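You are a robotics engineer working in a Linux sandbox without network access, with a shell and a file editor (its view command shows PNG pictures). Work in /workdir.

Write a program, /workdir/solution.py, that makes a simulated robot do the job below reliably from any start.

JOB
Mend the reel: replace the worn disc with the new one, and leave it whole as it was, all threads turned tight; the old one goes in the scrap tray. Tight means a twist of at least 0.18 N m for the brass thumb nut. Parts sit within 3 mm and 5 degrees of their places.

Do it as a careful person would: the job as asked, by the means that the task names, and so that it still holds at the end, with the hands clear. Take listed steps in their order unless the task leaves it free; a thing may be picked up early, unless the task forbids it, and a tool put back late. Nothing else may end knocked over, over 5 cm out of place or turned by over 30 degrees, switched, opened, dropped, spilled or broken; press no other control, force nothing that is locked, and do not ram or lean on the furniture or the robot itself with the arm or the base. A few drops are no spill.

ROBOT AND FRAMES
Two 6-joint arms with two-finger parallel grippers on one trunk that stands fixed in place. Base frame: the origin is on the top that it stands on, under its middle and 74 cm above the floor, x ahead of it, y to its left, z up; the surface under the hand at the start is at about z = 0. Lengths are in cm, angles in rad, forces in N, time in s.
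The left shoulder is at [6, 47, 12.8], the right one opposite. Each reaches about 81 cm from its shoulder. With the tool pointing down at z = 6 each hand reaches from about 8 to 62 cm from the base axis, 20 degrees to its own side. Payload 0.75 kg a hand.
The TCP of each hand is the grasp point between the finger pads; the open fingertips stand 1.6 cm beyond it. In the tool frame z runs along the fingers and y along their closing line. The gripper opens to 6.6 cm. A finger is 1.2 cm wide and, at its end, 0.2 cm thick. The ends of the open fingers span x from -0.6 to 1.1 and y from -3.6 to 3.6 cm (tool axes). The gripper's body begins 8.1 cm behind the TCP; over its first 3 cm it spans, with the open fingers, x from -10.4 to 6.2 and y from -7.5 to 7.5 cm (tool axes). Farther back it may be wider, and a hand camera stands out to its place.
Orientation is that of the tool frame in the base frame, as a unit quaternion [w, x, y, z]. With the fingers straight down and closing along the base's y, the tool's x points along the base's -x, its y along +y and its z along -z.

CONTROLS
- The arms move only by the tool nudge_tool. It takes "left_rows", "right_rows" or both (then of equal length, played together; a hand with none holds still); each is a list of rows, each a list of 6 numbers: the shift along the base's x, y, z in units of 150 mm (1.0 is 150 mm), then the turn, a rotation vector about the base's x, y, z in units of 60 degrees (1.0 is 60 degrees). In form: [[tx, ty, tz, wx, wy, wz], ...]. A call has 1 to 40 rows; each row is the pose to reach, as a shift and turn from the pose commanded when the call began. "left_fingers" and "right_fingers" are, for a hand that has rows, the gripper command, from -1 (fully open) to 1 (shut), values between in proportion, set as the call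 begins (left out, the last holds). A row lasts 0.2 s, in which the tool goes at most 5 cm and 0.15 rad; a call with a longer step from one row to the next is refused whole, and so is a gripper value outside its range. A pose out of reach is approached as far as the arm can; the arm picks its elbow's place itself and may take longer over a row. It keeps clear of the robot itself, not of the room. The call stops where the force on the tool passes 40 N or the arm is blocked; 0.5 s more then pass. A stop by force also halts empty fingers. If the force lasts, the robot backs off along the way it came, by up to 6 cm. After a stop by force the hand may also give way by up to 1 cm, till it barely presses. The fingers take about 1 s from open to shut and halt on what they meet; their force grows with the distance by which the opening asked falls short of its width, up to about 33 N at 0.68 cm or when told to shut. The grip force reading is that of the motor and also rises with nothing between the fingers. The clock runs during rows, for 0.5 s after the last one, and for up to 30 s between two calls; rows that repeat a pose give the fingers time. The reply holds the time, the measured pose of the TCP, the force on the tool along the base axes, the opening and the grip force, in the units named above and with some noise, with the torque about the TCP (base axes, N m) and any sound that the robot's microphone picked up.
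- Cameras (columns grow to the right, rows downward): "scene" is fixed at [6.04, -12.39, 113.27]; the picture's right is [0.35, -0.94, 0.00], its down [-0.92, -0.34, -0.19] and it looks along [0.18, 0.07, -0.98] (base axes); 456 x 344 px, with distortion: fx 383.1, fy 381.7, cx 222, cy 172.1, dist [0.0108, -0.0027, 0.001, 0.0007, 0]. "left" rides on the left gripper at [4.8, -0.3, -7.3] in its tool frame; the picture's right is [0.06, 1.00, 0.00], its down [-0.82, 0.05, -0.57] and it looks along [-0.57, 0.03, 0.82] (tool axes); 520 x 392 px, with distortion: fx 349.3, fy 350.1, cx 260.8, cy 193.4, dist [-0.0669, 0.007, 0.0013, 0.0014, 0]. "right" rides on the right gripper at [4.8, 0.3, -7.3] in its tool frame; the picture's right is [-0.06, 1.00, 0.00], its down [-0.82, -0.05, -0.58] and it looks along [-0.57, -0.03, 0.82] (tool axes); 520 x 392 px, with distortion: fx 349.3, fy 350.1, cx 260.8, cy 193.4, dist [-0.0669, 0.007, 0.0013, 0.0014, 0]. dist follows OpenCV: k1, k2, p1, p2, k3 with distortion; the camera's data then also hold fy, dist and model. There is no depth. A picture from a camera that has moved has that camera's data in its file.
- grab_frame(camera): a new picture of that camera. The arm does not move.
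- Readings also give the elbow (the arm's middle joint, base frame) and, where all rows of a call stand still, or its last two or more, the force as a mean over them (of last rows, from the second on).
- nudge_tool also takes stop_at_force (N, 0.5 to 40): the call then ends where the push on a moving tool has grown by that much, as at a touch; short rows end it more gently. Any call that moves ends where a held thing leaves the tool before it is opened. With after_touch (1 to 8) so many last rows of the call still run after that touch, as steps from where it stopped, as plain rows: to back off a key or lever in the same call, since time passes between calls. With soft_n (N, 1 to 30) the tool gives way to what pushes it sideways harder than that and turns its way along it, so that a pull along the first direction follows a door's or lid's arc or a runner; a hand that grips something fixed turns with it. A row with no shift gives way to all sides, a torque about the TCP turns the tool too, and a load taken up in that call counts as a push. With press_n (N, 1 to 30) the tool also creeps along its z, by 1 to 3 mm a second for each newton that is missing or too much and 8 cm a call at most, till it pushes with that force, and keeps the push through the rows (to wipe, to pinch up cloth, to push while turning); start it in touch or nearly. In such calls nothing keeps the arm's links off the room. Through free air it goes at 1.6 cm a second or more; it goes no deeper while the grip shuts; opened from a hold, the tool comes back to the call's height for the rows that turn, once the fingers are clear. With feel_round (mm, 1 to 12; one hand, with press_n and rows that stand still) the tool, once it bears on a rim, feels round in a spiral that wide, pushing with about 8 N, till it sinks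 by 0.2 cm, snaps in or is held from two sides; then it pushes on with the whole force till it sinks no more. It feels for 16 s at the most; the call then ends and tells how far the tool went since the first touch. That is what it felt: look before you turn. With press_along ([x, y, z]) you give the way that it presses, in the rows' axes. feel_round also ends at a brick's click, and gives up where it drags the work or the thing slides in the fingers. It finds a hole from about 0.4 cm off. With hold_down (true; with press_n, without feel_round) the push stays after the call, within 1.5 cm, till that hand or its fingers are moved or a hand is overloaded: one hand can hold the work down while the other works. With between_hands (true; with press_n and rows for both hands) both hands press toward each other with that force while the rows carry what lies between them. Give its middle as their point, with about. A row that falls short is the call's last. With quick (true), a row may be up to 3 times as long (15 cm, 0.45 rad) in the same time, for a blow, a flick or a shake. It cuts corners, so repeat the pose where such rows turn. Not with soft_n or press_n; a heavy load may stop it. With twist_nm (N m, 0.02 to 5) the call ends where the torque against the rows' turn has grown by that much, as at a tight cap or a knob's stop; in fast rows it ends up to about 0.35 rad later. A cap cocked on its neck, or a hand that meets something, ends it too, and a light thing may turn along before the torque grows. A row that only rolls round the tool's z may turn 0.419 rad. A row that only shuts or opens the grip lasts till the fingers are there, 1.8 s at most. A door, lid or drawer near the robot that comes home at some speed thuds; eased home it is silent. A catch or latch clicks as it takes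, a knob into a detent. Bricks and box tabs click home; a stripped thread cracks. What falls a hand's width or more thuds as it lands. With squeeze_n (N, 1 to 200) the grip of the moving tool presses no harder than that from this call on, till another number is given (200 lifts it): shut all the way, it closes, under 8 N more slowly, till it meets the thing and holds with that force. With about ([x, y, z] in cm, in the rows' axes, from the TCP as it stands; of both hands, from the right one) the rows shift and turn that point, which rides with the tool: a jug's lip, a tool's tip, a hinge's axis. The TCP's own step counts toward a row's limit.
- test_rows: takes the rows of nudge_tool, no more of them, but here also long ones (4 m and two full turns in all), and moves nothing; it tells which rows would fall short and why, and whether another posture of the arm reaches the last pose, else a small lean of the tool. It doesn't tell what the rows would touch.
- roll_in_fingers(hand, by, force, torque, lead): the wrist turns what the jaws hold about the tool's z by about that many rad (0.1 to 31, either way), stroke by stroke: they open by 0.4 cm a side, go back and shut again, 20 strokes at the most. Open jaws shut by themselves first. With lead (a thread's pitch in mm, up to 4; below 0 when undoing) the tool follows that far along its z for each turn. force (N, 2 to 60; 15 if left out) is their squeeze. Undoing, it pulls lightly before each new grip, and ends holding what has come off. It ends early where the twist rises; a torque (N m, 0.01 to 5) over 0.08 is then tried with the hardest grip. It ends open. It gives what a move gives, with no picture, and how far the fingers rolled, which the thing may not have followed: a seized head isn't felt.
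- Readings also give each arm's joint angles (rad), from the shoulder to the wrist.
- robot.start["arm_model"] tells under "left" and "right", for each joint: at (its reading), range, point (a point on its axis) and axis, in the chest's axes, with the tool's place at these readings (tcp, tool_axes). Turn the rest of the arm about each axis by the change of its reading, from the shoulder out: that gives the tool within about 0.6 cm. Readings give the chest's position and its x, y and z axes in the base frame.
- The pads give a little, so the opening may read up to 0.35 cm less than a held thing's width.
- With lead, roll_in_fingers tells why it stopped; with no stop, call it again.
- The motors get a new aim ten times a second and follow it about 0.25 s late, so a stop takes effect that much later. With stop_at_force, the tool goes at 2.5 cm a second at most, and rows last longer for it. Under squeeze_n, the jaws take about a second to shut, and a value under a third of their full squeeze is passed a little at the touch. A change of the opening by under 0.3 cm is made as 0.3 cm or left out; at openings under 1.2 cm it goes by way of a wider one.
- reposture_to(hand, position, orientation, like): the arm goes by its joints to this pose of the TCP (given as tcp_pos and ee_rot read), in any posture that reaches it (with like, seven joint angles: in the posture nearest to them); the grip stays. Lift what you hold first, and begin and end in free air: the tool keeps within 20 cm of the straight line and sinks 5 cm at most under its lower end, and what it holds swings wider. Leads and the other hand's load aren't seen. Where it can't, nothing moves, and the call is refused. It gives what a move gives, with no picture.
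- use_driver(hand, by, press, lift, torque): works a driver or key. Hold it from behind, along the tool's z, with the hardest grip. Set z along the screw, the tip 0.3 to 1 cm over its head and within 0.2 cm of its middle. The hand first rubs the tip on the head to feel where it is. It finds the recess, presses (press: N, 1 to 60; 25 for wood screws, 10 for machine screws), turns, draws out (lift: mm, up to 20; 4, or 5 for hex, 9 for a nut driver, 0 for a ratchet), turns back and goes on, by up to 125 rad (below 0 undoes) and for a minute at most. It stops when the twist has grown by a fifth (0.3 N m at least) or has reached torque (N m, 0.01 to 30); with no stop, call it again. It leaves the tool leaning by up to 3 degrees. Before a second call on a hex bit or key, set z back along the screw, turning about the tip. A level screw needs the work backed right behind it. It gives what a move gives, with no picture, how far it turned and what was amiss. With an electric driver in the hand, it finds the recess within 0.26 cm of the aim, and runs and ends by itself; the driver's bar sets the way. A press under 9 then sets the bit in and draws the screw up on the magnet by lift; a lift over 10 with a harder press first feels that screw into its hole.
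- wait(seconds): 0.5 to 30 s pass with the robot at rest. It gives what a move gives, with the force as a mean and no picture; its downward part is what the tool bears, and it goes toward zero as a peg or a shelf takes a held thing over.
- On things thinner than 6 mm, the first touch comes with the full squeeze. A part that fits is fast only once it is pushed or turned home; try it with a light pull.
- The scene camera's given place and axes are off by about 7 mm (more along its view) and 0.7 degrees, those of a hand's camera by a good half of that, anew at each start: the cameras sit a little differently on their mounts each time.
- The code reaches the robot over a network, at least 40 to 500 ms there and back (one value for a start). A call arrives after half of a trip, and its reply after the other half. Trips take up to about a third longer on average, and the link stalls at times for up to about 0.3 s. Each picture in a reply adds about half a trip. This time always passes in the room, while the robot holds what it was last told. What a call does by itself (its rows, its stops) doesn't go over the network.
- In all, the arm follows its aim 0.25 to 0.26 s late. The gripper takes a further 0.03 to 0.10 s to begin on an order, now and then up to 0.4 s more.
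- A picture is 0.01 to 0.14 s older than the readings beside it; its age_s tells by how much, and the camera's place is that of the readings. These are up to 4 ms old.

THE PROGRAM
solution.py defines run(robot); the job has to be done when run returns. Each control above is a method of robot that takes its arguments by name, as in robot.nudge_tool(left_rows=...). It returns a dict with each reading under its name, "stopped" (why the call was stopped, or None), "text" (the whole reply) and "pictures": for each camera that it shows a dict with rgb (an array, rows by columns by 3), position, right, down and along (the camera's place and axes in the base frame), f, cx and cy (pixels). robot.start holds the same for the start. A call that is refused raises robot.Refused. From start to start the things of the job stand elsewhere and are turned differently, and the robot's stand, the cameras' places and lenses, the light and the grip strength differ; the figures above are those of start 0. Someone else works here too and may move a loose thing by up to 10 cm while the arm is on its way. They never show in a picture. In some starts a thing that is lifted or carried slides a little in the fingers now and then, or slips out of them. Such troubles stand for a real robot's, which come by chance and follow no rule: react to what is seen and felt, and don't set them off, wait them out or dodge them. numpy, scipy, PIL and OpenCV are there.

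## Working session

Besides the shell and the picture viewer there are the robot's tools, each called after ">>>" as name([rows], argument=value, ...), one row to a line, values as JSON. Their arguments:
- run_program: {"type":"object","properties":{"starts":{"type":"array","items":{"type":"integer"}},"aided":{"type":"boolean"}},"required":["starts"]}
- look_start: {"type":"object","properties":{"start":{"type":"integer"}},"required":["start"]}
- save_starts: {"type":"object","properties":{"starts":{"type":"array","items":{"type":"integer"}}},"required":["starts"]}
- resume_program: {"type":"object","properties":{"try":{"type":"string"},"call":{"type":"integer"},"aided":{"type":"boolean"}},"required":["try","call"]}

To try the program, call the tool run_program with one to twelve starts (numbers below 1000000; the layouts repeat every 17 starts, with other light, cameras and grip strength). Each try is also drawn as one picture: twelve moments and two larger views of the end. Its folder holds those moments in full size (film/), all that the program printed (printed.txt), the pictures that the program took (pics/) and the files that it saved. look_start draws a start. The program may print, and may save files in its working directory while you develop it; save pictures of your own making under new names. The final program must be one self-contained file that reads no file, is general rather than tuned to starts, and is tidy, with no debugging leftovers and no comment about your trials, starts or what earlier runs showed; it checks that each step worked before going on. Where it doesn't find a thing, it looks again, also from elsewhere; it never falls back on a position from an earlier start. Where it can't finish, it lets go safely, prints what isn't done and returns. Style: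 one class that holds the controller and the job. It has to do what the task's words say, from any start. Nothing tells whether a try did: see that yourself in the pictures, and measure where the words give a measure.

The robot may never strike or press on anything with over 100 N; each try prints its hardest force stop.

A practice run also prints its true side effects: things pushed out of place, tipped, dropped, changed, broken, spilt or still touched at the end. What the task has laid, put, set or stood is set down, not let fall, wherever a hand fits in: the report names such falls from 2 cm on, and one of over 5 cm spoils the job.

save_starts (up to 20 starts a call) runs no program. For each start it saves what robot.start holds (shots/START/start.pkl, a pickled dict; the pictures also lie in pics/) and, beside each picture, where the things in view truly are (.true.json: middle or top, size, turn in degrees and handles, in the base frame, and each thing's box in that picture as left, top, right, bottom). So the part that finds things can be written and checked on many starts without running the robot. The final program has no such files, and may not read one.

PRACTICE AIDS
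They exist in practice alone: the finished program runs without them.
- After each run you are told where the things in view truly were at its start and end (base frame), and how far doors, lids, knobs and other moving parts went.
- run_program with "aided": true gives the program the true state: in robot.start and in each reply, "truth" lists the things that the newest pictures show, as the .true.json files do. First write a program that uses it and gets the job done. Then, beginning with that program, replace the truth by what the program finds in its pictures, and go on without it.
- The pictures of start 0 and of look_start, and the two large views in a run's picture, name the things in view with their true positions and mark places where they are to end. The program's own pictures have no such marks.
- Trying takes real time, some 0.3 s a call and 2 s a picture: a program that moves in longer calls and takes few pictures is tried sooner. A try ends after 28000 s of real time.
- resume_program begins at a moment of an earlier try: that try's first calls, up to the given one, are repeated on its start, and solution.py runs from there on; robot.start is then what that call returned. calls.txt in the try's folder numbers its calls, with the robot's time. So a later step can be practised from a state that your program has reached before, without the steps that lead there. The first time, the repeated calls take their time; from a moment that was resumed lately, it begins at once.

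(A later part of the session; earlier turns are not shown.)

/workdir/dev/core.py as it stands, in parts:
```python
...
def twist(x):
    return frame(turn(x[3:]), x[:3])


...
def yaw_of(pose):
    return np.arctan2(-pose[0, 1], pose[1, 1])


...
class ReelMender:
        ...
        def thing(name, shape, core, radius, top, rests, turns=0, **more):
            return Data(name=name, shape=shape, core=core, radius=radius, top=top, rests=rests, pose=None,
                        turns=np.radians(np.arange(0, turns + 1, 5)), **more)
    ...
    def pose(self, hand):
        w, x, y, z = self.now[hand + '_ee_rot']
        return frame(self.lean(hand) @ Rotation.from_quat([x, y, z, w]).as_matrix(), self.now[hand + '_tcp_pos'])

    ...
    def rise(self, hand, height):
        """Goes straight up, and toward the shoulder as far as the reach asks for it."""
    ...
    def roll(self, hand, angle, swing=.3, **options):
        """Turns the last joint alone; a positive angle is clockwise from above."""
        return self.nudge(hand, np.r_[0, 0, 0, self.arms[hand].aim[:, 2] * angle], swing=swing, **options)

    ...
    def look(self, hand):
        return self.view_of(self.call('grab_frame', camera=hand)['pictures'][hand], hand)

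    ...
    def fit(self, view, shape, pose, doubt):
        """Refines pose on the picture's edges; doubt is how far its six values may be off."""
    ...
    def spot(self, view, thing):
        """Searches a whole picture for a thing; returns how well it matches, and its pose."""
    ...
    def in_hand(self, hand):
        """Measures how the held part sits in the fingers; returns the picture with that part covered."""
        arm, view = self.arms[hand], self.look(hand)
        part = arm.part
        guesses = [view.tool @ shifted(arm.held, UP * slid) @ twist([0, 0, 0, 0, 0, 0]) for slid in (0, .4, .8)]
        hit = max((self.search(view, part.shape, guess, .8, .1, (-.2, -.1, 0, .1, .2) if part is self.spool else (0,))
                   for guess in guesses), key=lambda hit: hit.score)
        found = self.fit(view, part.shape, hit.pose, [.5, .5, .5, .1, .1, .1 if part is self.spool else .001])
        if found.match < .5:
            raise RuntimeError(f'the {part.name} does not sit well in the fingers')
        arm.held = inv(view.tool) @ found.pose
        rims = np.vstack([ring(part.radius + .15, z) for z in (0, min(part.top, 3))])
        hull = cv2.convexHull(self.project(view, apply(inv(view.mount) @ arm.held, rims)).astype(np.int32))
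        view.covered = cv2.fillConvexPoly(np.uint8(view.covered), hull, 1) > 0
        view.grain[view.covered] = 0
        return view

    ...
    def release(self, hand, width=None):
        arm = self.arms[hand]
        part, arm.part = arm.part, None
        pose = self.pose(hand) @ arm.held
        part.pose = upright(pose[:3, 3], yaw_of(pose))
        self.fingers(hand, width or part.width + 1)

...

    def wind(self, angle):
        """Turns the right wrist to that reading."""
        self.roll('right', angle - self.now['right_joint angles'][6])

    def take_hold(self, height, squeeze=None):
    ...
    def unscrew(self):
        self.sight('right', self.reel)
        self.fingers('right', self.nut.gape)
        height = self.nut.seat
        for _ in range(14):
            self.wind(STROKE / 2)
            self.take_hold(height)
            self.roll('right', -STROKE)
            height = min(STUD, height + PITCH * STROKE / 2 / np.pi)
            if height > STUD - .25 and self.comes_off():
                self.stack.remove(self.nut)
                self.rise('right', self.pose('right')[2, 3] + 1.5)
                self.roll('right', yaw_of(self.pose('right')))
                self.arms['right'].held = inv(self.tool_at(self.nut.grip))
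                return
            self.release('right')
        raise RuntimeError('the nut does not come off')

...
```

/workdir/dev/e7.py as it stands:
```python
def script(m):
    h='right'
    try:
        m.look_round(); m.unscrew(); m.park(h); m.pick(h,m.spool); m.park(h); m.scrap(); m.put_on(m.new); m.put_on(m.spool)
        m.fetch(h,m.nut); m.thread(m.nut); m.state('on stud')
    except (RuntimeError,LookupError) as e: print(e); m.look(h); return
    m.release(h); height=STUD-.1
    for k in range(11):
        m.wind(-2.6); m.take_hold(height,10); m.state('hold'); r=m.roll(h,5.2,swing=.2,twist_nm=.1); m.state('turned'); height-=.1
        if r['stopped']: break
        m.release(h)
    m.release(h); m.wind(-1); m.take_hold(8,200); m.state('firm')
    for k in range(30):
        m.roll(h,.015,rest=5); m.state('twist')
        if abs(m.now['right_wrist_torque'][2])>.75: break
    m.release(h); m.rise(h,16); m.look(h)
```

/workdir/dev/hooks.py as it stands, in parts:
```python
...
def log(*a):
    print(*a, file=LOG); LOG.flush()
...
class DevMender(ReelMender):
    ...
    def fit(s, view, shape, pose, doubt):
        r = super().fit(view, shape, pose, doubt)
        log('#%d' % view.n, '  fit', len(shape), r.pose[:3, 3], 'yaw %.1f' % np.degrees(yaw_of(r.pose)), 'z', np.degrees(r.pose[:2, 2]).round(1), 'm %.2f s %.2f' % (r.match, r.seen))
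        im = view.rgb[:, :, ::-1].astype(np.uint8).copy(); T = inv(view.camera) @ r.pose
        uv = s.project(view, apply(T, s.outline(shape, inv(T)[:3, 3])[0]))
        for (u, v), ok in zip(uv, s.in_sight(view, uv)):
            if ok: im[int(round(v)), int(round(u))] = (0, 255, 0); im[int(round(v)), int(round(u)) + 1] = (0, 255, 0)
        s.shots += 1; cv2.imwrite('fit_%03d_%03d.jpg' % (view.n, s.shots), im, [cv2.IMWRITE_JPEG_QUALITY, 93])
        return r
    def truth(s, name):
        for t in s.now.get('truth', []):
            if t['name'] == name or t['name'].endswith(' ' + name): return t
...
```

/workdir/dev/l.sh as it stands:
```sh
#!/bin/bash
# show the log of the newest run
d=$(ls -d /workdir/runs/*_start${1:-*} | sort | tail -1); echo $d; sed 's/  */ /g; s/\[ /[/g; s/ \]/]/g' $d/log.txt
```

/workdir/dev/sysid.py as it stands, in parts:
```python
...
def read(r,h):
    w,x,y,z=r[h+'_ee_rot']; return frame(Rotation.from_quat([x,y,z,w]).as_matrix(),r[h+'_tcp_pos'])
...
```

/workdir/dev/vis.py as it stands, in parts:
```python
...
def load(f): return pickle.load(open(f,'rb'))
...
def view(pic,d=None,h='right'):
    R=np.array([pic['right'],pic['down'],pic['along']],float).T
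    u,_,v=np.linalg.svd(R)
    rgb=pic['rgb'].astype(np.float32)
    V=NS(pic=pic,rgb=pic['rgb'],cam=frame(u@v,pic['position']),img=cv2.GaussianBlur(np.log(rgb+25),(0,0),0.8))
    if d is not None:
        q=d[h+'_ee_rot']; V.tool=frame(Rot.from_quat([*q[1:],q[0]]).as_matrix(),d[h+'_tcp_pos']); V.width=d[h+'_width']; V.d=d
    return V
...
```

```bash
cd /workdir && sed -n 290,480p dev/core.py
```

```text
        return np.array([(1.39, y + 1.51, -1.4), (.8, y + .16, TIP), (.8, y, TIP), (-.2, y, TIP),
                         (-2.38, y + .61, -4.4)]) * [1, side, 1]

    def finger_mask(self, view):
        mask = np.zeros(view.rgb.shape[:2], np.uint8)
        for side in (-1, 1):
            p = self.project(view, apply(inv(view.mount), self.finger_corners(view.width, side)))
            outer, inner = p[1] + (p[0] - p[1]) * (1.7 if view.width < 3.8 else 6), p[3] + (p[4] - p[3]) * 2
            polygon = np.vstack([outer + [side * 600, -40], outer, p[1:4], inner, inner + [side * 900, 0]])
            cv2.fillPoly(mask, [polygon.round().astype(np.int32)], 1)
        return cv2.dilate(mask, np.ones((9, 9), np.uint8)) > 0

    def normals(self, view, pose, points, tangents):
        pixels = self.project(view, apply(pose, points))
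        along = self.project(view, apply(pose, points + .01 * tangents)) - pixels
        return pixels, along[:, ::-1] * [-1, 1] / (norm(along, axis=1)[:, None] + 1e-12)

    @staticmethod
    def edges(view, pixels, normals, reach):
        """Offsets and strengths of the colour edges within reach of each pixel, along its normal."""
        offsets = np.arange(-reach - 1, reach + 1.01, .5)
        lines = pixels[:, None] + offsets[:, None] * normals[:, None]
        profile = sum(cv2.remap(view.tone, (lines + aside * normals[:, None, ::-1] * [-1, 1]).astype(np.float32), None,
                                cv2.INTER_CUBIC, borderMode=cv2.BORDER_REPLICATE) for aside in (-1.2, 0, 1.2)) / 3
        change = profile[:, 2:] - profile[:, :-2]
        slope = np.sqrt(change.mean(-1) ** 2 + 9 * change.var(-1))
        a, b, c = slope[:, :-2], slope[:, 1:-1], slope[:, 2:]
        peak = (b > a) & (b >= c) & (b > .012)
        return offsets[2:-2] + .25 * (a - c) / np.minimum(a - 2 * b + c, -1e-9) * peak, b * peak

    def calibrate(self, hand):
        """Finds how the camera sits on the gripper from the fingers' edges at two openings."""
        views = []
        for width in (3, 6.6):
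            self.fingers(hand, width)
            views.append(self.look(hand))
        x = np.zeros(6)
        for reach in (35, 20, 10, 5, 3, 2):
            found = []
            for view in views:
                lines = [(corners[a], corners[b], np.linspace(*span)[:, None])
                         for corners in (self.finger_corners(view.width, side) for side in (-1, 1))
                         for a, b, span in ((1, 0, (.12, 1, 14)), (2, 3, (.2, .8, 6)), (3, 4, (.05, .9, 24)))]
                points = np.vstack([a + (b - a) * s for a, b, s in lines])
                tangents = np.vstack([(b - a) + 0 * s for a, b, s in lines])
                pixels, normals = self.normals(view, inv(twist(x) @ views[0].mount), points, tangents)
                offsets, strength = self.edges(view, pixels, normals, reach)
                hits = pixels + normals * np.take_along_axis(offsets, strength.argmax(1)[:, None], 1)
                found.append((points, hits, normals * (strength.max(1) > .06)[:, None]))
            points, hits, normals = map(np.vstack, zip(*found))

            def misses(x):
                pixels = self.project(view, apply(inv(twist(x) @ views[0].mount), points))
                return np.r_[((pixels - hits) * normals).sum(1), x / [.6, .6, .6, .01, .01, .01]]
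            result = least_squares(misses, x, loss='cauchy', f_scale=reach / 4)
            x = result.x
        share = np.mean((abs(result.fun[:-6]) < .7) & normals.any(1))
        if share > .6:
            self.arms[hand].mount = twist(x) @ views[0].mount
        return share > .6

    @staticmethod
    def solid_edges(solid, eye, spacing):
        """Pieces (points, tangents) of the edges that one solid shows to the eye."""
        wanted = solid[-1]
        if solid[0] == 'round':
            x, y, radius, z0, z1 = solid[1:6]
            facing = np.arctan2(eye[1] - y, eye[0] - x)
            half = np.arccos(min(1, radius / max(np.hypot(eye[0] - x, eye[1] - y), 1e-6)))
            count = int(np.clip(2 * np.pi * radius / spacing, 20, 90))
            angles = (np.arange(count) + .5) * 2 * np.pi / count - np.pi
            near = abs(angles) < half
            for edge, part, z in (('t', ~near, z1), ('n', near, z1), ('b', near, z0)):
                if edge in wanted:
                    cos, sin = np.cos(angles[part] + facing), np.sin(angles[part] + facing)
                    yield np.c_[x + radius * cos, y + radius * sin, z + 0 * cos], np.c_[-sin, cos, 0 * cos]
            if 's' in wanted and half > .6:
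                heights = np.linspace(z0, z1, max(2, int(1.5 * (z1 - z0) / spacing)) + 2)[1:-1, None] * UP
                for angle in (facing - half, facing + half):
                    yield heights + [x + radius * np.cos(angle), y + radius * np.sin(angle), 0], UP + 0 * heights
            return
        ends = np.reshape(solid[1:7], (3, 2))
        seen = np.c_[eye < ends[:, 0], eye > ends[:, 1]]
        for axis, (a, b) in enumerate(((1, 2), (0, 2), (0, 1))):
            for i, j in ((0, 0), (0, 1), (1, 0), (1, 1)):
                edge = 's' if axis == 2 else 'b' if j == 0 else 'n' if seen[a, i] else 't'
                if edge in wanted and (seen[a, i] != seen[b, j] or (edge == 'n' and seen[b, j])):
                    along = np.linspace(*ends[axis], max(2, int(np.ptp(ends[axis]) / spacing)) + 2)[1:-1]
                    points = np.zeros((len(along), 3))
                    points[:, axis], points[:, a], points[:, b] = along, ends[a, i], ends[b, j]
                    yield points, np.eye(3)[axis] + 0 * points

    @staticmethod
    def hides(solid, eye, points, margin=.08):
        rays = np.where(abs(eye - points) < 1e-6, 1e-6, eye - points)
        if solid[0] == 'round':
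            x, y, radius, z0, z1 = solid[1:6]
            enter, leave = np.sort((np.array([[z0 + .05], [z1 - .05]]) - points[:, 2]) / rays[:, 2], 0).clip(0, 1)
            off, flat = points[:, :2] - [x, y], rays[:, :2]
            nearest = np.clip(-(off * flat).sum(1) / (flat ** 2).sum(1), enter, leave)
            return (leave > enter) & (norm(off + nearest[:, None] * flat, axis=1) < radius + margin)
        ends = np.reshape(solid[1:7], (3, 2)) + np.outer([margin, margin, -.05], [-1, 1])
        crossings = np.sort((ends - points[..., None]) / rays[..., None], -1).clip(0, 1)
        return crossings[..., 0].max(1) < crossings[..., 1].min(1)

    def outline(self, shape, eye, spacing=.4):
        pieces = [(points, tangents, np.full(len(points), k)) for k, solid in enumerate(shape)
                  for points, tangents in self.solid_edges(solid, eye, spacing)]
        points, tangents, owner = map(np.concatenate, zip(*pieces))
        seen = np.ones(len(points), bool)
        for k, solid in enumerate(shape):
            if 'h' not in solid[-1]:
                seen &= (owner == k) | ~self.hides(solid, eye, points)
        return points[seen], tangents[seen]

    @staticmethod
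    def in_sight(view, pixels):
        rows, columns = view.covered.shape
        u, v = pixels[..., 0].round().astype(int), pixels[..., 1].round().astype(int)
        return (u > 2) & (u < columns - 3) & (v > 2) & (v < rows - 3) & \
            ~view.covered[v.clip(0, rows - 1), u.clip(0, columns - 1)]

    def search(self, view, shape, pose, span, pitch=.2, turns=(0,)):
        """Slides the shape about pose, in its own x and y, to where the picture's edges follow it best."""
        steps = np.arange(-round(span / pitch), round(span / pitch) + 1) * pitch
        grid = np.stack(np.meshgrid(steps, steps, [0.]), -1).reshape(-1, 3)
        best = Data(pose=pose, score=-np.inf)
        for angle in turns:
            turned = pose @ upright((0, 0, 0), angle)
            seen_from = inv(view.camera) @ turned
            points, tangents = self.outline(shape, inv(seen_from)[:3, 3], .7)
            nx, ny = self.normals(view, seen_from, points, tangents)[1].T
            pixels = self.project(view, apply(seen_from, grid[:, None] + points)).astype(np.float32)
            found = cv2.remap(view.grain, pixels, None, cv2.INTER_LINEAR)
            score = (found * np.c_[nx * nx - ny * ny, 2 * nx * ny]).sum(-1).mean(1)
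            if score.max() > best.score:
                best = Data(pose=turned @ frame(None, grid[score.argmax()]), score=score.max())
        return best

    def fit(self, view, shape, pose, doubt):
        """Refines pose on the picture's edges; doubt is how far its six values may be off."""
        start, x, stiffness = inv(view.camera) @ pose, np.zeros(6), 1 / np.square(doubt)
        for reach in (8, 6, 4, 2.5, 2):
            points, tangents = self.outline(shape, inv(start @ twist(x))[:3, 3], .3)
            pixels, normals = self.normals(view, start @ twist(x), points, tangents)
            seen = self.in_sight(view, pixels)
            if seen.sum() < 15:
                return Data(pose=pose, match=0., seen=0.)
            points, pixels, normals = points[seen], pixels[seen], normals[seen]
            offsets, strength = self.edges(view, pixels, normals, reach)
            choice = (np.minimum(strength, .15) ** .7 * np.exp(-1.4 * (offsets / reach) ** 2)).argmax(1)[:, None]
            hits = pixels + normals * np.take_along_axis(offsets, choice, 1)
            trust = np.minimum(np.take_along_axis(strength, choice, 1)[:, 0] / .05, 1)

            def misses(x):
                return ((self.project(view, apply(start @ twist(x), points)) - hits) * normals).sum(1)
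            for _ in range(4):
                miss = misses(x)
                slopes = np.array([misses(x + dx) - miss for dx in np.eye(6) * 1e-4]) * 1e4
                weighted = slopes * trust / (1 + (4 * miss / reach) ** 2) * (2 / reach) ** 2
                x = x - np.linalg.solve(weighted @ slopes.T + np.diag(stiffness), weighted @ miss + stiffness * x)
        return Data(pose=pose @ twist(x), match=np.mean((abs(miss) < 1) & (trust > 0)), seen=seen.mean())

    def level(self, view, pose):
        """Takes the lean of a thing that stands upright as the hand's own; returns the thing's pose without it."""
        arm, rotation = self.arms[view.hand], righting(pose[:3, 2])
        heading = turn(UP * self.now[view.hand + '_joint angles'][0])
        arm.lean, arm.doubt = heading.T @ rotation @ heading @ arm.lean, .012
        about_tool = frame(rotation, view.tool[:3, 3] - rotation @ view.tool[:3, 3])
        view.tool, view.camera = about_tool @ view.tool, about_tool @ view.camera
        return about_tool @ pose

    def tones(self, view, points, blur=1.):
        """The picture's colours at points of the room, and which of these points are in sight."""
        pixels = self.project(view, apply(inv(view.camera), points)).astype(np.float32)
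        tones = cv2.remap(cv2.GaussianBlur(view.tone, (0, 0), blur), np.array(pixels, ndmin=3), None, cv2.INTER_LINEAR)
        return tones.reshape(points.shape), self.in_sight(view, pixels)

    @staticmethod
    def is_red(tones):
        return tones @ [1, -2, 1] > .25

    # ---- finding ----

    def survey(self, hand, y, x=17):
        """A picture from high above, looking straight down."""
        self.travel(hand, frame(turn([0, .55, 0]) @ DOWN, [x, y, 32]), 1)
        self.arms[hand].parked = abs(y) > 25
        if self.arms[hand].mount is None:
            self.calibrate(hand)
        return self.look(hand)
```

```bash
cd /workdir && dev/l.sh 0 | grep -v "fit [0-9]" | tail -30; cat > dev/t.py <<'E'
import pickle,numpy as np
import sys; sys.path.insert(0,'dev')
from core import *
st,calls,*_=pickle.load(open('runs/012_start0/rec.pkl','rb'))
for n in range(len(calls)-9,len(calls)):
    c=calls[n]; print(n+1,c[0],{k:(np.round(v[-1],3),len(v)) if k.endswith('rows') else v for k,v in c[1].items()})
    if not isinstance(c[2],str): print('   ',[l for l in c[2]['text'].split('\n') if l.startswith(('right_tcp','right_ee','right_j','right_wi','right_wrist_f')) or not l.startswith(('left','right','truth','chest'))])
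E
python dev/t.py
```

```text
/workdir/runs/012_start0
#1 go l [33.16 11.78 33.] n 1 miss [-0.14 0.22 0.23 0.69 0.46 -0.]
#2 go r [31.35 -16.09 33.] n 1 miss [-0.09 -0.03 0. 0. -0.11 0.12]
#3 go r [17. -30. 32.] n 1 miss [-0.1 0.01 -0.57 -0.55 0.66 0.99]
#9 go l [17. 11. 32.] n 1 miss [0.15 -0.01 0.54 -1.01 -0.43 -0.19]
#15 go l [17. 29. 32.] n 1 miss [-0.3 -0.09 -0.71 0.91 0.05 -0.14]
#17 go r [17. -9. 32.] n 1 miss [-0.12 -0.03 0.65 0.36 -0.06 0.02]
#18 > find reel . t 25.1
#18 > find new disc . t 25.1
#18 > find scrap tray . t 25.1
#18 > sight right reel t 25.1
#20 go r [22.32 -15.48 19.64] n 1 miss [0.3 0.39 -0.05 0.34 -0.46 -0.69]
#21 go r [22.32 -15.48 19.64] n 1 miss [0.11 0.13 0.07 0.23 -0.11 0.11]
#24 go r [25.92 -16.72 13.86] n 2 miss [-0.12 0.08 0.27 -0.08 -0.12 -0.23]
#25 > unscrew t 45.6
#25 > sight right reel t 45.6
#28 go r [23.11 -16.62 19.97] n 2 miss [-0.06 -0.04 -0.2 -0.23 0.12 0.11]
#30 go r [25.97 -16.66 13.94] n 1 miss [-0.08 -0.2 -0.19 -0.14 -0.07 0.]
#35 go r [27.61 -16.61 10.21] n 2 miss [-0.02 -0.01 -0.03 -0.21 0.21 -0.25]
#41 go r [27.61 -16.61 10.31] n 2 miss [-0.02 -0.05 -0.02 0.16 -0.15 0.25]
#48 go r [27.61 -16.61 10.41] n 3 miss [-0.01 0.1 0.06 0.24 -0.07 0.01]
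#53 go r [27.61 -16.61 10.52] n 1 miss [-0.02 0.07 0.06 0. 0.03 0.25]
#69 go r [27.61 -16.61 10.83] n 2 miss [0.09 -0. -0.01 0.07 -0.22 0.17]
#76 go r [27.61 -16.61 10.93] n 1 miss [-0.07 -0.08 -0.03 -0.07 0.11 0.32]
#81 go r [27.5 -16.85 13.54] n 1 miss [-0.08 -0.14 -0.35 -0.27 0.19 -0.01]
#82 > park right t 181.9
#86 ! SETBACK in park the right hand did not get to [10. -21. 13.]
79 nudge_tool {'right_rows': (array([0.   , 0.   , 0.067, 0.   , 0.   , 0.   ]), 3)}
    ['t: 177.7', 'right_tcp_pos: [27.5, -16.83, 11.22]', 'right_ee_rot: [-0.019, 0.983, 0.183, -0.01]', 'right_wrist_force: [0.9, 0.9, -2.3]', 'right_width: 2.89', 'right_joint angles: [0.929, 0.096, 0.0, 1.847, 0.045, 1.185, -2.597]']
80 nudge_tool {'right_rows': (array([0.   , 0.   , 0.067, 0.   , 0.   , 0.   ]), 3)}
    ['t: 179.0', 'right_tcp_pos: [27.5, -16.85, 12.04]', 'right_ee_rot: [-0.018, 0.983, 0.184, -0.011]', 'right_wrist_force: [0.2, -0.2, -4.3]', 'right_width: 2.89', 'right_joint angles: [0.929, 0.091, 0.0, 1.826, 0.045, 1.218, -2.597]']
81 nudge_tool {'right_rows': (array([0. , 0. , 0.1, 0. , 0. , 0. ]), 5)}
    ['t: 180.7', 'right_tcp_pos: [27.58, -16.71, 13.89]', 'right_ee_rot: [-0.02, 0.983, 0.184, -0.009]', 'right_wrist_force: [0.9, 0.2, -1.2]', 'right_width: 2.89', 'right_joint angles: [0.93, 0.073, 0.0, 1.784, 0.044, 1.272, -2.595]']
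82 nudge_tool {'right_rows': (array([ 0.   ,  0.   ,  0.   ,  0.014, -0.172,  2.641]), 10)}
    ['t: 181.9', 'right_tcp_pos: [27.45, -16.58, 13.9]', 'right_ee_rot: [-0.016, 0.913, 0.407, -0.002]', 'right_wrist_force: [0.5, -0.1, -2.4]', 'right_width: 2.89', 'right_joint angles: [0.939, 0.073, 0.0, 1.782, 0.031, 1.271, -3.049]']
83 nudge_tool {'right_rows': (array([-1.157, -0.295, -0.06 ,  0.043, -0.084,  2.197]), 22)}
    ['t: 182.8', 'right_tcp_pos: [27.38, -16.56, 13.91]', 'right_ee_rot: [-0.017, 0.912, 0.409, -0.002]', 'right_wrist_force: [1.2, 2.2, -1.9]', 'right_width: 2.89', 'right_joint angles: [0.942, 0.073, 0.0, 1.782, 0.033, 1.272, -3.053]']
84 nudge_tool {'right_rows': (array([-1.152, -0.296, -0.061,  0.043, -0.086,  2.193]), 22)}
    ['t: 183.7', 'right_tcp_pos: [27.26, -16.39, 14.04]', 'right_ee_rot: [-0.017, 0.911, 0.412, 0.003]', 'right_wrist_force: [3.3, 2.5, 0.7]', 'right_width: 2.89', 'right_joint angles: [0.949, 0.068, 0.0, 1.782, 0.03, 1.269, -3.053]']
85 nudge_tool {'right_rows': (array([-1.144, -0.307, -0.069,  0.032, -0.085,  2.187]), 22)}
    ['t: 184.6', 'right_tcp_pos: [27.01, -16.19, 14.09]', 'right_ee_rot: [-0.015, 0.907, 0.42, 0.004]', 'right_wrist_force: [3.6, 5.7, -0.6]', 'right_width: 2.89', 'right_joint angles: [0.96, 0.068, 0.0, 1.782, 0.023, 1.267, -3.058]']
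86 nudge_tool {'right_rows': (array([-1.127, -0.321, -0.073,  0.03 , -0.08 ,  2.17 ]), 22)}
    ['t: 185.5', 'right_tcp_pos: [26.72, -16.23, 14.09]', 'right_ee_rot: [-0.012, 0.905, 0.426, 0.006]', 'right_wrist_force: [3.0, 4.8, 0.1]', 'right_width: 2.89', 'right_joint angles: [0.97, 0.063, 0.0, 1.789, 0.017, 1.267, -3.058]']
87 grab_frame {'camera': 'right'}
    ['taken']
```

```bash
cd /workdir && python - <<'E'
s=open('dev/core.py').read()
s=s.replace("""                self.roll('right', yaw_of(self.pose('right')))
""","""                self.wind()
""")
s=s.replace('''    def wind(self, angle):
        """Turns the right wrist to that reading."""
        self.roll('right', angle - self.now['right_joint angles'][6])
''','''    def wind(self, angle=None):
        """Turns the right wrist to that reading, or else back to where the camera looks ahead."""
        joints = self.now['right_joint angles']
        self.roll('right', (joints[0] if angle is None else angle) - joints[6])
''')
s=s.replace(" @ twist([0, 0, 0, 0, 0, 0])","")
open('dev/core.py','w').write(s)
s=open('dev/hooks.py').read()
s=s.replace("""        r = super().fit(view, shape, pose, doubt)
""","""        r = super().fit(view, shape, pose, doubt)
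        if getattr(s, 'quiet', 0): return r
""")
s=s.replace("""    def truth(s, name):""","""    def spot(s, view, thing):
        s.quiet = 1
        try: r = super().spot(view, thing)
        finally: s.quiet = 0
        if r[0]: log('#%d' % view.n, '  spot', thing.name, '%.2f' % r[0], r[1][:3, 3])
        return r
    def truth(s, name):""")
open('dev/hooks.py','w').write(s)
s=open('dev/e7.py').read()
s=s.replace("m.release(h); m.rise(h,16); m.look(h)","m.release(h); m.rise(h,16); m.wind(); m.look(h)")
open('dev/e7.py','w').write(s)
E
cat dev/core.py dev/hooks.py dev/e7.py > solution.py
```

```text
(no output)
```

>>> run_program(starts=[0,7], aided=true)

```text
start 0: the program ran to its end; ended at 609 s after 391 calls; force stops 0; side effects: none; picture: runs/013_start0/film.png
truly, at the start (base frame, cm): new disc middle [19.9, 4.8, 2.7], turned -99.0 degrees; walnut spool middle [28.0, -17.0, 6.1], turned -90.0 degrees; brass thumb nut middle [28.0, -17.0, 8.9], turned -90.0 degrees; scrap top [19.7, 27.4, 0.4], turned -63.0 degrees; spares block middle [19.9, 4.8, 1.6], turned -99.0 degrees; scrap tray middle [19.7, 27.4, 1.4], turned -63.0 degrees; reel leaflet middle [63.9, -28.1, 13.3], turned -88.0 degrees
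truly, at the end (base frame, cm): walnut spool middle [27.9, -17.1, 6.1], turned -89.0 degrees; brass thumb nut middle [33.2, -34.2, 0.9], turned -78.0 degrees; worn disc middle [20.2, 27.4, 0.9], turned -92.0 degrees; scrap top [19.7, 26.8, 0.4], turned -63.0 degrees; reel leaflet middle [63.9, -28.1, 13.3], turned -88.0 degrees; scrap tray middle [19.7, 26.8, 1.4], turned -63.0 degrees; spares block middle [20.0, 4.8, 1.6], turned -99.0 degrees
the nut slipped out of the fingers

start 7: the program ran to its end; ended at 360 s after 242 calls; force stops 2, the hardest at 46 N; side effects: tr disc is still touched; picture: runs/013_start7/film.png
truly, at the start (base frame, cm): new disc middle [12.0, -10.9, 2.7], turned -123.0 degrees; walnut spool middle [23.0, -32.0, 6.1], turned -90.0 degrees; brass thumb nut middle [23.0, -32.0, 8.9], turned -90.0 degrees; scrap top [28.1, -15.2, 0.4], turned -115.0 degrees; reel leaflet middle [51.6, -39.2, 13.3], turned -78.0 degrees; scrap tray middle [28.1, -15.2, 1.4], turned -115.0 degrees; spares block middle [12.0, -10.9, 1.6], turned -123.0 degrees
truly, at the end (base frame, cm): new disc middle [23.0, -32.1, 4.3], turned -124.0 degrees; walnut spool middle [23.6, 2.9, 2.5], turned -92.0 degrees; scrap tray middle [28.1, -15.2, 1.4], turned -115.0 degrees; spares block middle [12.0, -11.1, 1.6], turned -123.0 degrees; reel leaflet middle [51.6, -39.2, 13.3], turned -78.0 degrees
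the new disc does not go down the spindle
```

```bash
cd /workdir && dev/l.sh 0 | sed -n '/> park/,$p' | cut -c1-330
```

```text
#82 > park right t 182.7
#83 go r [33.1 -34. 13.] n 1 miss [-0.11 -0.26 -0.49 -0.95 -1.34 0.84]
#84 go r [33.1 -34. 8.] n 1 miss [-0.1 0.27 -0.22 0.08 0.02 0.]
#85 fit 3 [33.3 -34.3 5.93] yaw 0.0 z [2.1 0.4] m 0.73 s 0.69
#85 held [-0.1 -0.02 2.29] tilt [-2.1 0.3] TRUE [33.1, -34.6, 7.2] yaw -76.0 tilt 0
#86 go r [32.9 -33.98 4.09] n 1 miss [0.17 0.07 0.16 -0.37 0.17 0.34]
#100 slide r [32.9 -33.98 0.99] left 0.67 F [-0.2, -0.9, 14.6] TRUE [32.6, -34.2, 0.9] yaw -75.0 tilt 0
 ~ -33,-12,269/2 -26,-11,235/2 -19,-10,214/2 -15,-6,192/0 -11,7,172/2 -14,9,143/1 -12,10,119/3 -9,8,100/2 -14,5,93/10 -11,5,77/13 -8,6,69/18 -8,7,68/26 -8,7,67/36 -8,6,69/15
#103 go r [32.78 -33.47 5.71] n 2 miss [0.05 0.08 -0.05 -0.11 -0.46 0.12]
#103 > pick right spool t 208.7
#103 > sight right spool t 208.7
#105 go r [32.74 -33.56 12.6] n 1 miss [-0.45 -0.07 -0.04 -0.35 0.21 0.23]
#106 go r [23.11 -16.62 18.77] n 1 miss [0.14 -0.03 -0.18 0.07 2.65 -0.28]
#107 fit 10 [27.46 -16.61 3.74] yaw -1.0 z [0.3 -0.2] m 0.79 s 1.00
#108 go r [26.03 -16.65 12.76] n 1 miss [-0.16 0.06 -0.09 0.47 -0.68 0.26]
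#109 fit 10 [27.65 -16.58 3.78] yaw -1.3 z [-0. -0.1] m 0.71 s 0.85
#112 go r [27.95 -16.6 10.68] n 2 miss [0.03 0.03 -0.02 0.03 0.03 0.1]
#116 go r [27.95 -16.6 8.68] n 4 miss [0.02 -0.01 0.06 0.26 -0.09 -0.13]
#130 slide r [27.91 -16.62 14.58] left 0.00 F [0.5, -0.6, -5.4] TRUE [28.3, -17.0, 12.1] yaw -90.0 tilt 1
 ~ -1,0,-565/-5 -1,3,-533/-6 1,8,-486/-5 4,8,-431/-4 3,7,-381/-5 4,6,-340/-6 5,8,-283/-5 3,9,-243/-5 9,10,-184/-5 4,3,-137/-5 8,10,-90/-5 12,-4,-47/-6 24,7,6/-5
#130 > park right t 245.0
#131 go r [28.15 -16.55 15.9] n 1 miss [-0.07 -0.12 -0.26 -0.46 0.12 -0.12]
#132 go r [8.26 -19.02 15.9] n 1 miss [-0.01 -0.15 -0.83 -1.41 2.27 0.06]
#133 go r [8.26 -19.02 10.85] n 1 miss [0. 0.23 -0.08 -0.2 0.16 -0.11]
#134 fit 10 [8.13 -19.24 6.09] yaw -0.6 z [-0.9 -0.7] m 0.74 s 0.54
#134 held [0.13 0.02 4.84] tilt [1. -0.9] TRUE [8.8, -19.8, 8.3] yaw -89.0 tilt 0
#135 go r [8.21 -18.95 6.64] n 1 miss [-0.02 0.09 0.05 -0.1 0.12 -0.08]
#146 slide r [8.21 -18.95 3.54] left 1.40 F [-0.1, -5.1, 11.3] TRUE [8.8, -19.5, 2.5] yaw -88.0 tilt 0
 ~ -4,-11,279/1 -1,-5,254/0 7,-10,230/1 8,-15,199/-0 11,-10,177/-2 9,-6,163/5 8,-1,156/11 7,-1,156/18 9,1,140/21 9,1,140/26 10,1,140/11
#148 go r [8.29 -19.07 8.96] n 1 miss [0.09 0.35 0.65 1.14 -0.22 0.25]
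#148 > scrap t 268.4
#148 > sight left scrap tray t 268.4
#150 go r [8.19 -19.4 15.] n 1 miss [0.06 -0.16 0.2 -0. -0. -0.11]
#151 go r [20. -33. 32.] n 1 miss [-0.26 -0.44 -0.29 0.19 -2.26 0.06]
#152 go l [16.55 27.57 12.8] n 1 miss [0.19 -0.19 -0.09 -0.11 -0.11 0.46]
#153 fit 1 [20.62 26.7 -0.31] yaw 25.7 z [-1.1 1.8] m 0.82 s 0.95
#154 go l [19.12 26.7 8.49] n 1 miss [0.2 0.01 0.22 -0.34 0.23 0.11]
#155 fit 1 [20.12 26.8 -0.2] yaw 26.2 z [0.7 -0.7] m 0.85 s 0.67
#155 > fetch left worn disc t 280.7
#155 > pick right worn disc t 280.7
#155 > sight right worn disc t 280.7
#157 go l [18.93 26.68 15.] n 1 miss [0.11 -0.22 0.29 -0.34 -0.23 -0.12]
#158 go l [20. 33. 32.] n 1 miss [-0.15 0.07 -0.36 0.46 -0.11 -0.23]
#159 go r [24.61 -16.62 14.87] n 1 miss [0.34 0.48 0.34 0.53 0.21 -0.11]
#160 go r [24.61 -16.62 14.87] n 1 miss [0.05 -0.07 0.07 0.41 0.09 -0.11]
#161 fit 2 [27.67 -16.7 3.79] yaw -1.2 z [-0.4 0.1] m 0.79 s 1.00
#162 go r [27.6 -16.68 8.67] n 1 miss [-0.13 -0.18 -0.27 -0.91 0.35 0.21]
#163 fit 2 [27.73 -16.63 3.87] yaw -1.2 z [-0.1 0.2] m 0.78 s 1.00
#168 go r [28.03 -16.61 7.67] n 4 miss [0.01 -0.09 0.03 -0.07 0.15 -0.01]
#170 go r [28.03 -16.61 5.67] n 2 miss [-0.07 -0.02 -0.04 -0.07 0.14 -0.01]
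#184 slide r [28.08 -16.57 11.45] left 0.00 F [-0.7, 0.0, -3.0] TRUE [28.0, -17.0, 10.2] yaw -91.0 tilt 0
 ~ -2,-3,-560/-5 -5,-4,-513/-6 -6,-4,-465/-6 -5,-3,-412/-6 -5,-3,-362/-3 -1,-6,-325/-4 -4,-7,-276/-5 -3,-6,-224/-4 -2,-9,-177/-3 -8,-6,-131/-3 -17,-17,-78/-2 -15,-8,-30/-3 -5,3,20/-3
#184 > park right . t 321.4
#185 go r [28.03 -16.54 12.8] n 1 miss [-0.21 -0.09 -0.36 -0.68 0.56 -0.24]
#186 go r [33.35 0.04 12.8] n 1 miss [-0.14 0.02 -0.11 -0.07 0.47 -0.36]
#189 go r [33.35 0.04 7.83] n 3 miss [0.04 -0.13 0.27 -0.08 0.02 -0.24]
#190 fit 2 [33.02 0.17 5.67] yaw -1.0 z [-0.6 -0.2] m 0.77 s 0.87
#190 held [0.29 -0.01 1.89] tilt [0.6 0.1] TRUE [33.2, -0.2, 6.0] yaw -91.0 tilt 0
#191 go r [33.31 0. 3.69] n 1 miss [-0.32 -0.02 -0.22 -0.18 0.17 -0.22]
#202 slide r [33.31 0. 0.59] left 1.41 F [0.7, 0.4, 6.8] TRUE [33.3, -0.5, 0.5] yaw -91.0 tilt 0
 ~ 14,-11,274/1 12,-13,270/2 12,-13,247/2 11,-16,228/2 14,-13,196/2 11,-17,165/2 5,-24,145/5 9,-14,143/6 17,-4,143/8 17,-4,141/12 17,-5,142/7
#205 go r [33.49 -0.31 5.98] n 2 miss [0.07 0. -0.15 -0.23 -0. -0.11]
#205 > pick left worn disc t 349.3
#205 > sight left worn disc t 349.3
#207 go r [33.41 -0.31 15.] n 1 miss [-0.26 -0.33 -0.69 -1.03 0.57 -0.24]
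#208 go r [20. -33. 32.] n 1 miss [0.04 -0.24 -0.97 -0.23 -0.14 0.11]
#210 go l [30.18 -0.04 12.6] n 2 miss [0.18 0.15 0.51 -0.46 -0.34 0.23]
#211 go l [30.18 -0.04 11.02] n 1 miss [0.09 0.14 -0.11 0.23 0.11 0.11]
#212 fit 2 [33.63 -1.29 -0.24] yaw -1.2 z [-4.5 -0.6] m 0.93 s 1.00
#214 go l [32.74 -1.41 4.43] n 2 miss [-0.03 -0.03 0.07 0.21 -0.01 -0.12]
#215 fit 2 [32.9 -1.3 -0.32] yaw -1.2 z [0.3 0.3] m 0.91 s 1.00
#218 go l [33.22 -1.28 3.48] n 2 miss [0.02 0.04 0.04 0.03 0.09 0.33]
#222 go l [33.22 -1.28 1.48] n 4 miss [0.22 0.08 -0.1 0.05 0.09 0.33]
#230 slide l [32.98 -1.36 3.57] left 0.00 F [0.0, -0.3, -3.1] TRUE [33.3, -0.6, 2.7] yaw -91.0 tilt 0
 ~ -10,11,-167/-2 -6,9,-163/-2 -14,21,-153/-3 -1,-3,-93/-1 -7,7,-71/-4 -2,3,-14/-3 -2,4,27/-3
#232 go l [32.96 -1.32 12.8] n 2 miss [0.09 -0.06 0.62 -0.45 -0.46 0.13]
#234 go l [20.18 26.72 12.8] n 2 miss [0.05 -0.02 0.02 -0.43 -0.12 0.23]
#235 go l [20.18 26.72 6.59] n 1 miss [-0.17 0.09 0. 0.13 0.11 0.33]
#236 fit 2 [20.39 26.63 4.72] yaw -1.3 z [-0.1 0.7] m 0.85 s 0.86
#236 held [-0.04 0. 1.87] tilt [0. 0.5] TRUE [20.4, 27.2, 5.3] yaw -91.0 tilt 1
#237 go l [20.08 26.78 3.87] n 1 miss [-0.06 -0.18 -0.06 0.1 0.12 -0.45]
#248 slide l [20.08 26.78 0.77] left 1.30 F [0.8, 0.7, 8.9] TRUE [20.3, 27.5, 0.9] yaw -90.0 tilt 0
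 ~ -4,19,292/2 -7,15,262/1 -6,15,243/2 -6,15,211/2 -5,9,183/2 -4,10,155/2 3,16,134/2 4,15,131/10 6,12,129/19 7,6,130/29 8,5,132/9
#250 go l [20.17 26.79 8.] n 1 miss [0.43 -0.57 0.5 -1.59 -0.68 -0.17]
#252 fit 2 [20.09 26.67 0.06] yaw -1.1 z [-0.1 0.2] m 0.91 s 1.00
#252 > put_on new disc t 420.8
#252 > fetch right new disc t 420.8
#252 > pick right new disc t 420.8
#252 > sight right new disc t 420.8
#254 go l [19.72 27.25 15.] n 1 miss [-0.05 0.23 0.05 0.24 0.11 0.11]
#255 go l [20. 33. 32.] n 1 miss [-0.2 0.26 -0.29 -0.58 0.32 -0.11]
#257 go r [17.84 4.14 12.6] n 2 miss [0.38 -0.07 0.38 0.3 -0.11 0.12]
#258 fit 2 [19.49 5.16 2.45] yaw -0.0 z [0. -0.1] m 0.97 s 1.00
#261 go r [19.49 5.15 7.35] n 3 miss [-0.06 0.1 -0.04 -0.26 0.17 -0.12]
#262 fit 2 [19.57 5.18 2.51] yaw -0.0 z [0.2 -0.2] m 0.74 s 1.00
#267 go r [19.88 5.16 6.31] n 4 miss [0.04 0.07 0.24 0.41 -0.15 -0.11]
#269 go r [19.88 5.16 4.31] n 2 miss [-0. -0.01 0.03 0.18 -0.03 -0.12]
#276 slide r [19.98 5.23 6.3] left 0.00 F [1.4, 4.4, -2.3] TRUE [20.0, 4.9, 4.9] yaw -99.0 tilt 0
 ~ 2,6,-160/-1 2,-5,-157/-2 3,-5,-122/-3 2,0,-86/-2 2,0,-43/-4 2,7,29/-2
#276 > thread new disc t 459.6
#277 go r [20. 5.3 12.8] n 1 miss [-0.14 -0.13 -0.17 -0.12 -0. 0.23]
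#279 go r [28.01 -16.63 12.8] n 2 miss [-0.02 0.11 -0.27 -0.38 0.1 -0.36]
#280 go r [28.01 -16.63 12.42] n 1 miss [0.19 0.17 0.1 0.41 0.01 0.11]
#281 fit 2 [27.48 -16.81 10.57] yaw -0.2 z [0.1 0.5] m 0.74 s 0.86
#281 held [0.35 0. 1.75] tilt [-0.4 0.1] TRUE [27.8, -17.2, 10.9] yaw -99.0 tilt 1
#281 fit 8 [27.65 -16.58 0.16] yaw -1.3 z [0.2 -0.] m 0.97 s 0.41
#287 go r [28.04 -16.59 12.36] n 6 miss [0.13 0.13 0.04 0.22 -0.34 0.]
#298 slide r [28.04 -16.59 9.96] left 0.00 F [1.2, 0.7, 1.9] TRUE [28.0, -17.1, 8.4] yaw -99.0 tilt 0
 ~ -2,1,234/2 4,8,219/2 2,8,199/2 -10,-8,162/2 -5,-3,149/2 -2,-2,119/2 -3,-3,93/2 2,-1,62/2 9,4,36/1 8,-4,11/2 7,-6,-10/2
#306 slide r [28.11 -16.65 6.51] left 0.00 F [0.7, 1.3, 2.7] TRUE [27.9, -17.1, 5.0] yaw -99.0 tilt 0
 ~ -10,4,281/3 -10,3,235/2 -8,5,191/2 -2,2,141/3 -2,2,93/1 -8,4,61/1 -9,5,24/2 -9,6,-16/3
#312 slide r [28.11 -16.65 4.71] left 0.90 F [1.3, 0.9, 9.1] TRUE [27.9, -17.1, 4.3] yaw -99.0 tilt 0
 ~ -8,6,113/3 -7,6,93/4 -7,7,92/13 -7,7,90/17 -7,7,90/19 -6,6,90/9
#314 go r [27.85 -16.89 13.] n 1 miss [0.13 0.09 0.8 1.6 -0.89 0.61]
#316 go r [27.7 -16.59 13.66] n 1 miss [0.01 0.05 0.11 -0.07 -0.16 -0.11]
#317 fit 10 [27.68 -16.55 0.17] yaw -1.2 z [0.1 -0.] m 0.93 s 0.73
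#317 fit 2 [27.71 -16.56 3.97] yaw 0.2 z [-0.3 0.] m 0.87 s 1.00
#317 > put_on spool t 509.1
#317 > fetch right spool t 509.1
#317 > pick right spool t 509.1
#317 > sight right spool t 509.1
#319 go r [3.59 -18.96 15.1] n 1 miss [-0.21 -0.25 -0.57 -1.51 2.43 -0.18]
#320 go r [3.59 -18.96 15.1] n 1 miss [0.06 0.21 -0.09 -0.2 0.34 -0.13]
#321 fit 10 [7.89 -19.34 0.24] yaw 0.5 z [0. 0.1] m 0.83 s 1.00
#322 go r [6.4 -19.32 9.25] n 1 miss [0. -0.1 -0.14 0.42 -0.26 0.35]
#323 fit 10 [8.02 -19.16 0.22] yaw -0.1 z [-0.2 0.] m 0.79 s 0.87
#327 go r [8.29 -19.15 7.12] n 3 miss [0.02 0.11 0.05 0.18 -0.04 -0.17]
#329 go r [8.29 -19.15 5.12] n 2 miss [0.09 0.03 -0.07 -0.05 0.08 -0.18]
#335 slide r [8.12 -19.15 7.18] left 0.00 F [1.3, 0.3, -3.3] TRUE [8.8, -19.6, 4.7] yaw -89.0 tilt 0
 ~ 0,-25,-182/-5 1,-14,-148/-5 -3,-16,-90/-5 -2,-9,-31/-5 4,6,22/-3
#335 > thread spool t 536.6
#336 go r [8.16 -19.09 15.9] n 1 miss [0.02 -0.47 -0.01 -0.35 0.24 -0.12]
#337 go r [27.84 -16.56 15.9] n 1 miss [0.05 0.15 -0.04 0.29 -2.04 0.36]
#338 fit 10 [27.59 -16.72 10.74] yaw -6.7 z [1.3 0.2] m 0.80 s 0.56
#338 held [0.01 -0.01 5.2] tilt [0.9 0.2] TRUE [28.0, -17.2, 13.1] yaw -95.0 tilt 2
#344 go r [27.79 -16.56 14.72] n 6 miss [0.02 -0.09 0. -0.04 0.1 -0.02]
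#355 slide r [27.79 -16.56 12.32] left 0.00 F [-0.2, 0.6, 0.5] TRUE [28.0, -17.1, 9.4] yaw -89.0 tilt 0
 ~ -12,5,228/1 -9,7,218/0 -2,-7,196/1 -2,-4,167/1 -3,-6,141/0 0,-4,117/0 8,7,88/1 1,-3,52/1 2,2,36/0 -3,-6,18/2 -2,-7,-3/0
#360 slide r [27.77 -16.63 9.77] left 0.00 F [1.3, 0.1, 0.6] TRUE [28.0, -17.0, 6.8] yaw -89.0 tilt 1
 ~ -2,1,166/0 0,4,121/1 -3,4,67/1 -4,5,30/1 -1,7,-11/1
#366 slide r [27.77 -16.63 7.97] left 0.98 F [0.0, 0.0, 3.8] TRUE [27.9, -17.1, 6.1] yaw -89.0 tilt 0
 ~ -5,6,128/1 -7,3,101/2 -8,3,99/8 -8,4,98/13 -8,4,98/17 -8,3,99/4
#368 go r [27.65 -16.68 13.] n 1 miss [0.19 0.42 0.77 1.41 -0.74 0.47]
#370 go r [27.71 -16.56 13.67] n 1 miss [-0.11 -0.07 0.09 -0.09 0. -0.35]
#371 fit 16 [27.61 -16.54 0.21] yaw -1.3 z [-0. -0.4] m 0.82 s 0.67
#371 fit 10 [27.59 -16.66 3.82] yaw -0.1 z [-0. 0.2] m 0.81 s 0.86
#371 > fetch right nut t 579.7
#371 > pick right nut t 579.7
#371 > sight right nut t 579.7
#373 go r [29.94 -33.94 12.6] n 1 miss [0.03 -0.54 -0.68 -0.95 -1.23 0.14]
#374 go r [29.94 -33.94 11.19] n 1 miss [0.15 0.19 -0.02 -0.03 0.36 -0.25]
#375 fit 3 [32.53 -33.87 -0.24] yaw 0.1 z [0. 0.] m 0.85 s 1.00
#376 go r [32.53 -33.86 5.56] n 1 miss [0.14 0.16 0.17 0.04 -0.5 0.23]
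#377 fit 3 [32.55 -33.89 -0.04] yaw 0.1 z [0.1 0.1] m 0.76 s 1.00
#380 go r [32.66 -33.89 3.96] n 2 miss [-0.09 0.02 0.02 -0.15 0.13 0.22]
#384 go r [32.66 -33.89 1.96] n 4 miss [-0.12 0. -0.01 0.08 0.36 0.21]
#389 slide r [32.78 -33.83 3.98] left 0.00 F [-1.0, 0.2, -4.5] TRUE [32.7, -34.2, 2.8] yaw -76.0 tilt 0
 ~ 4,-6,-154/-3 -1,-8,-115/-4 2,2,-62/-3 -4,0,-8/-4
#389 > thread nut t 606.7
#390 ! nudge_tool ['stopped in row 5 (right hand): the held thing left the tool; the commanded pose is now the measured one']
#390 ! SETBACK in thread the nut slipped out of the fingers
```

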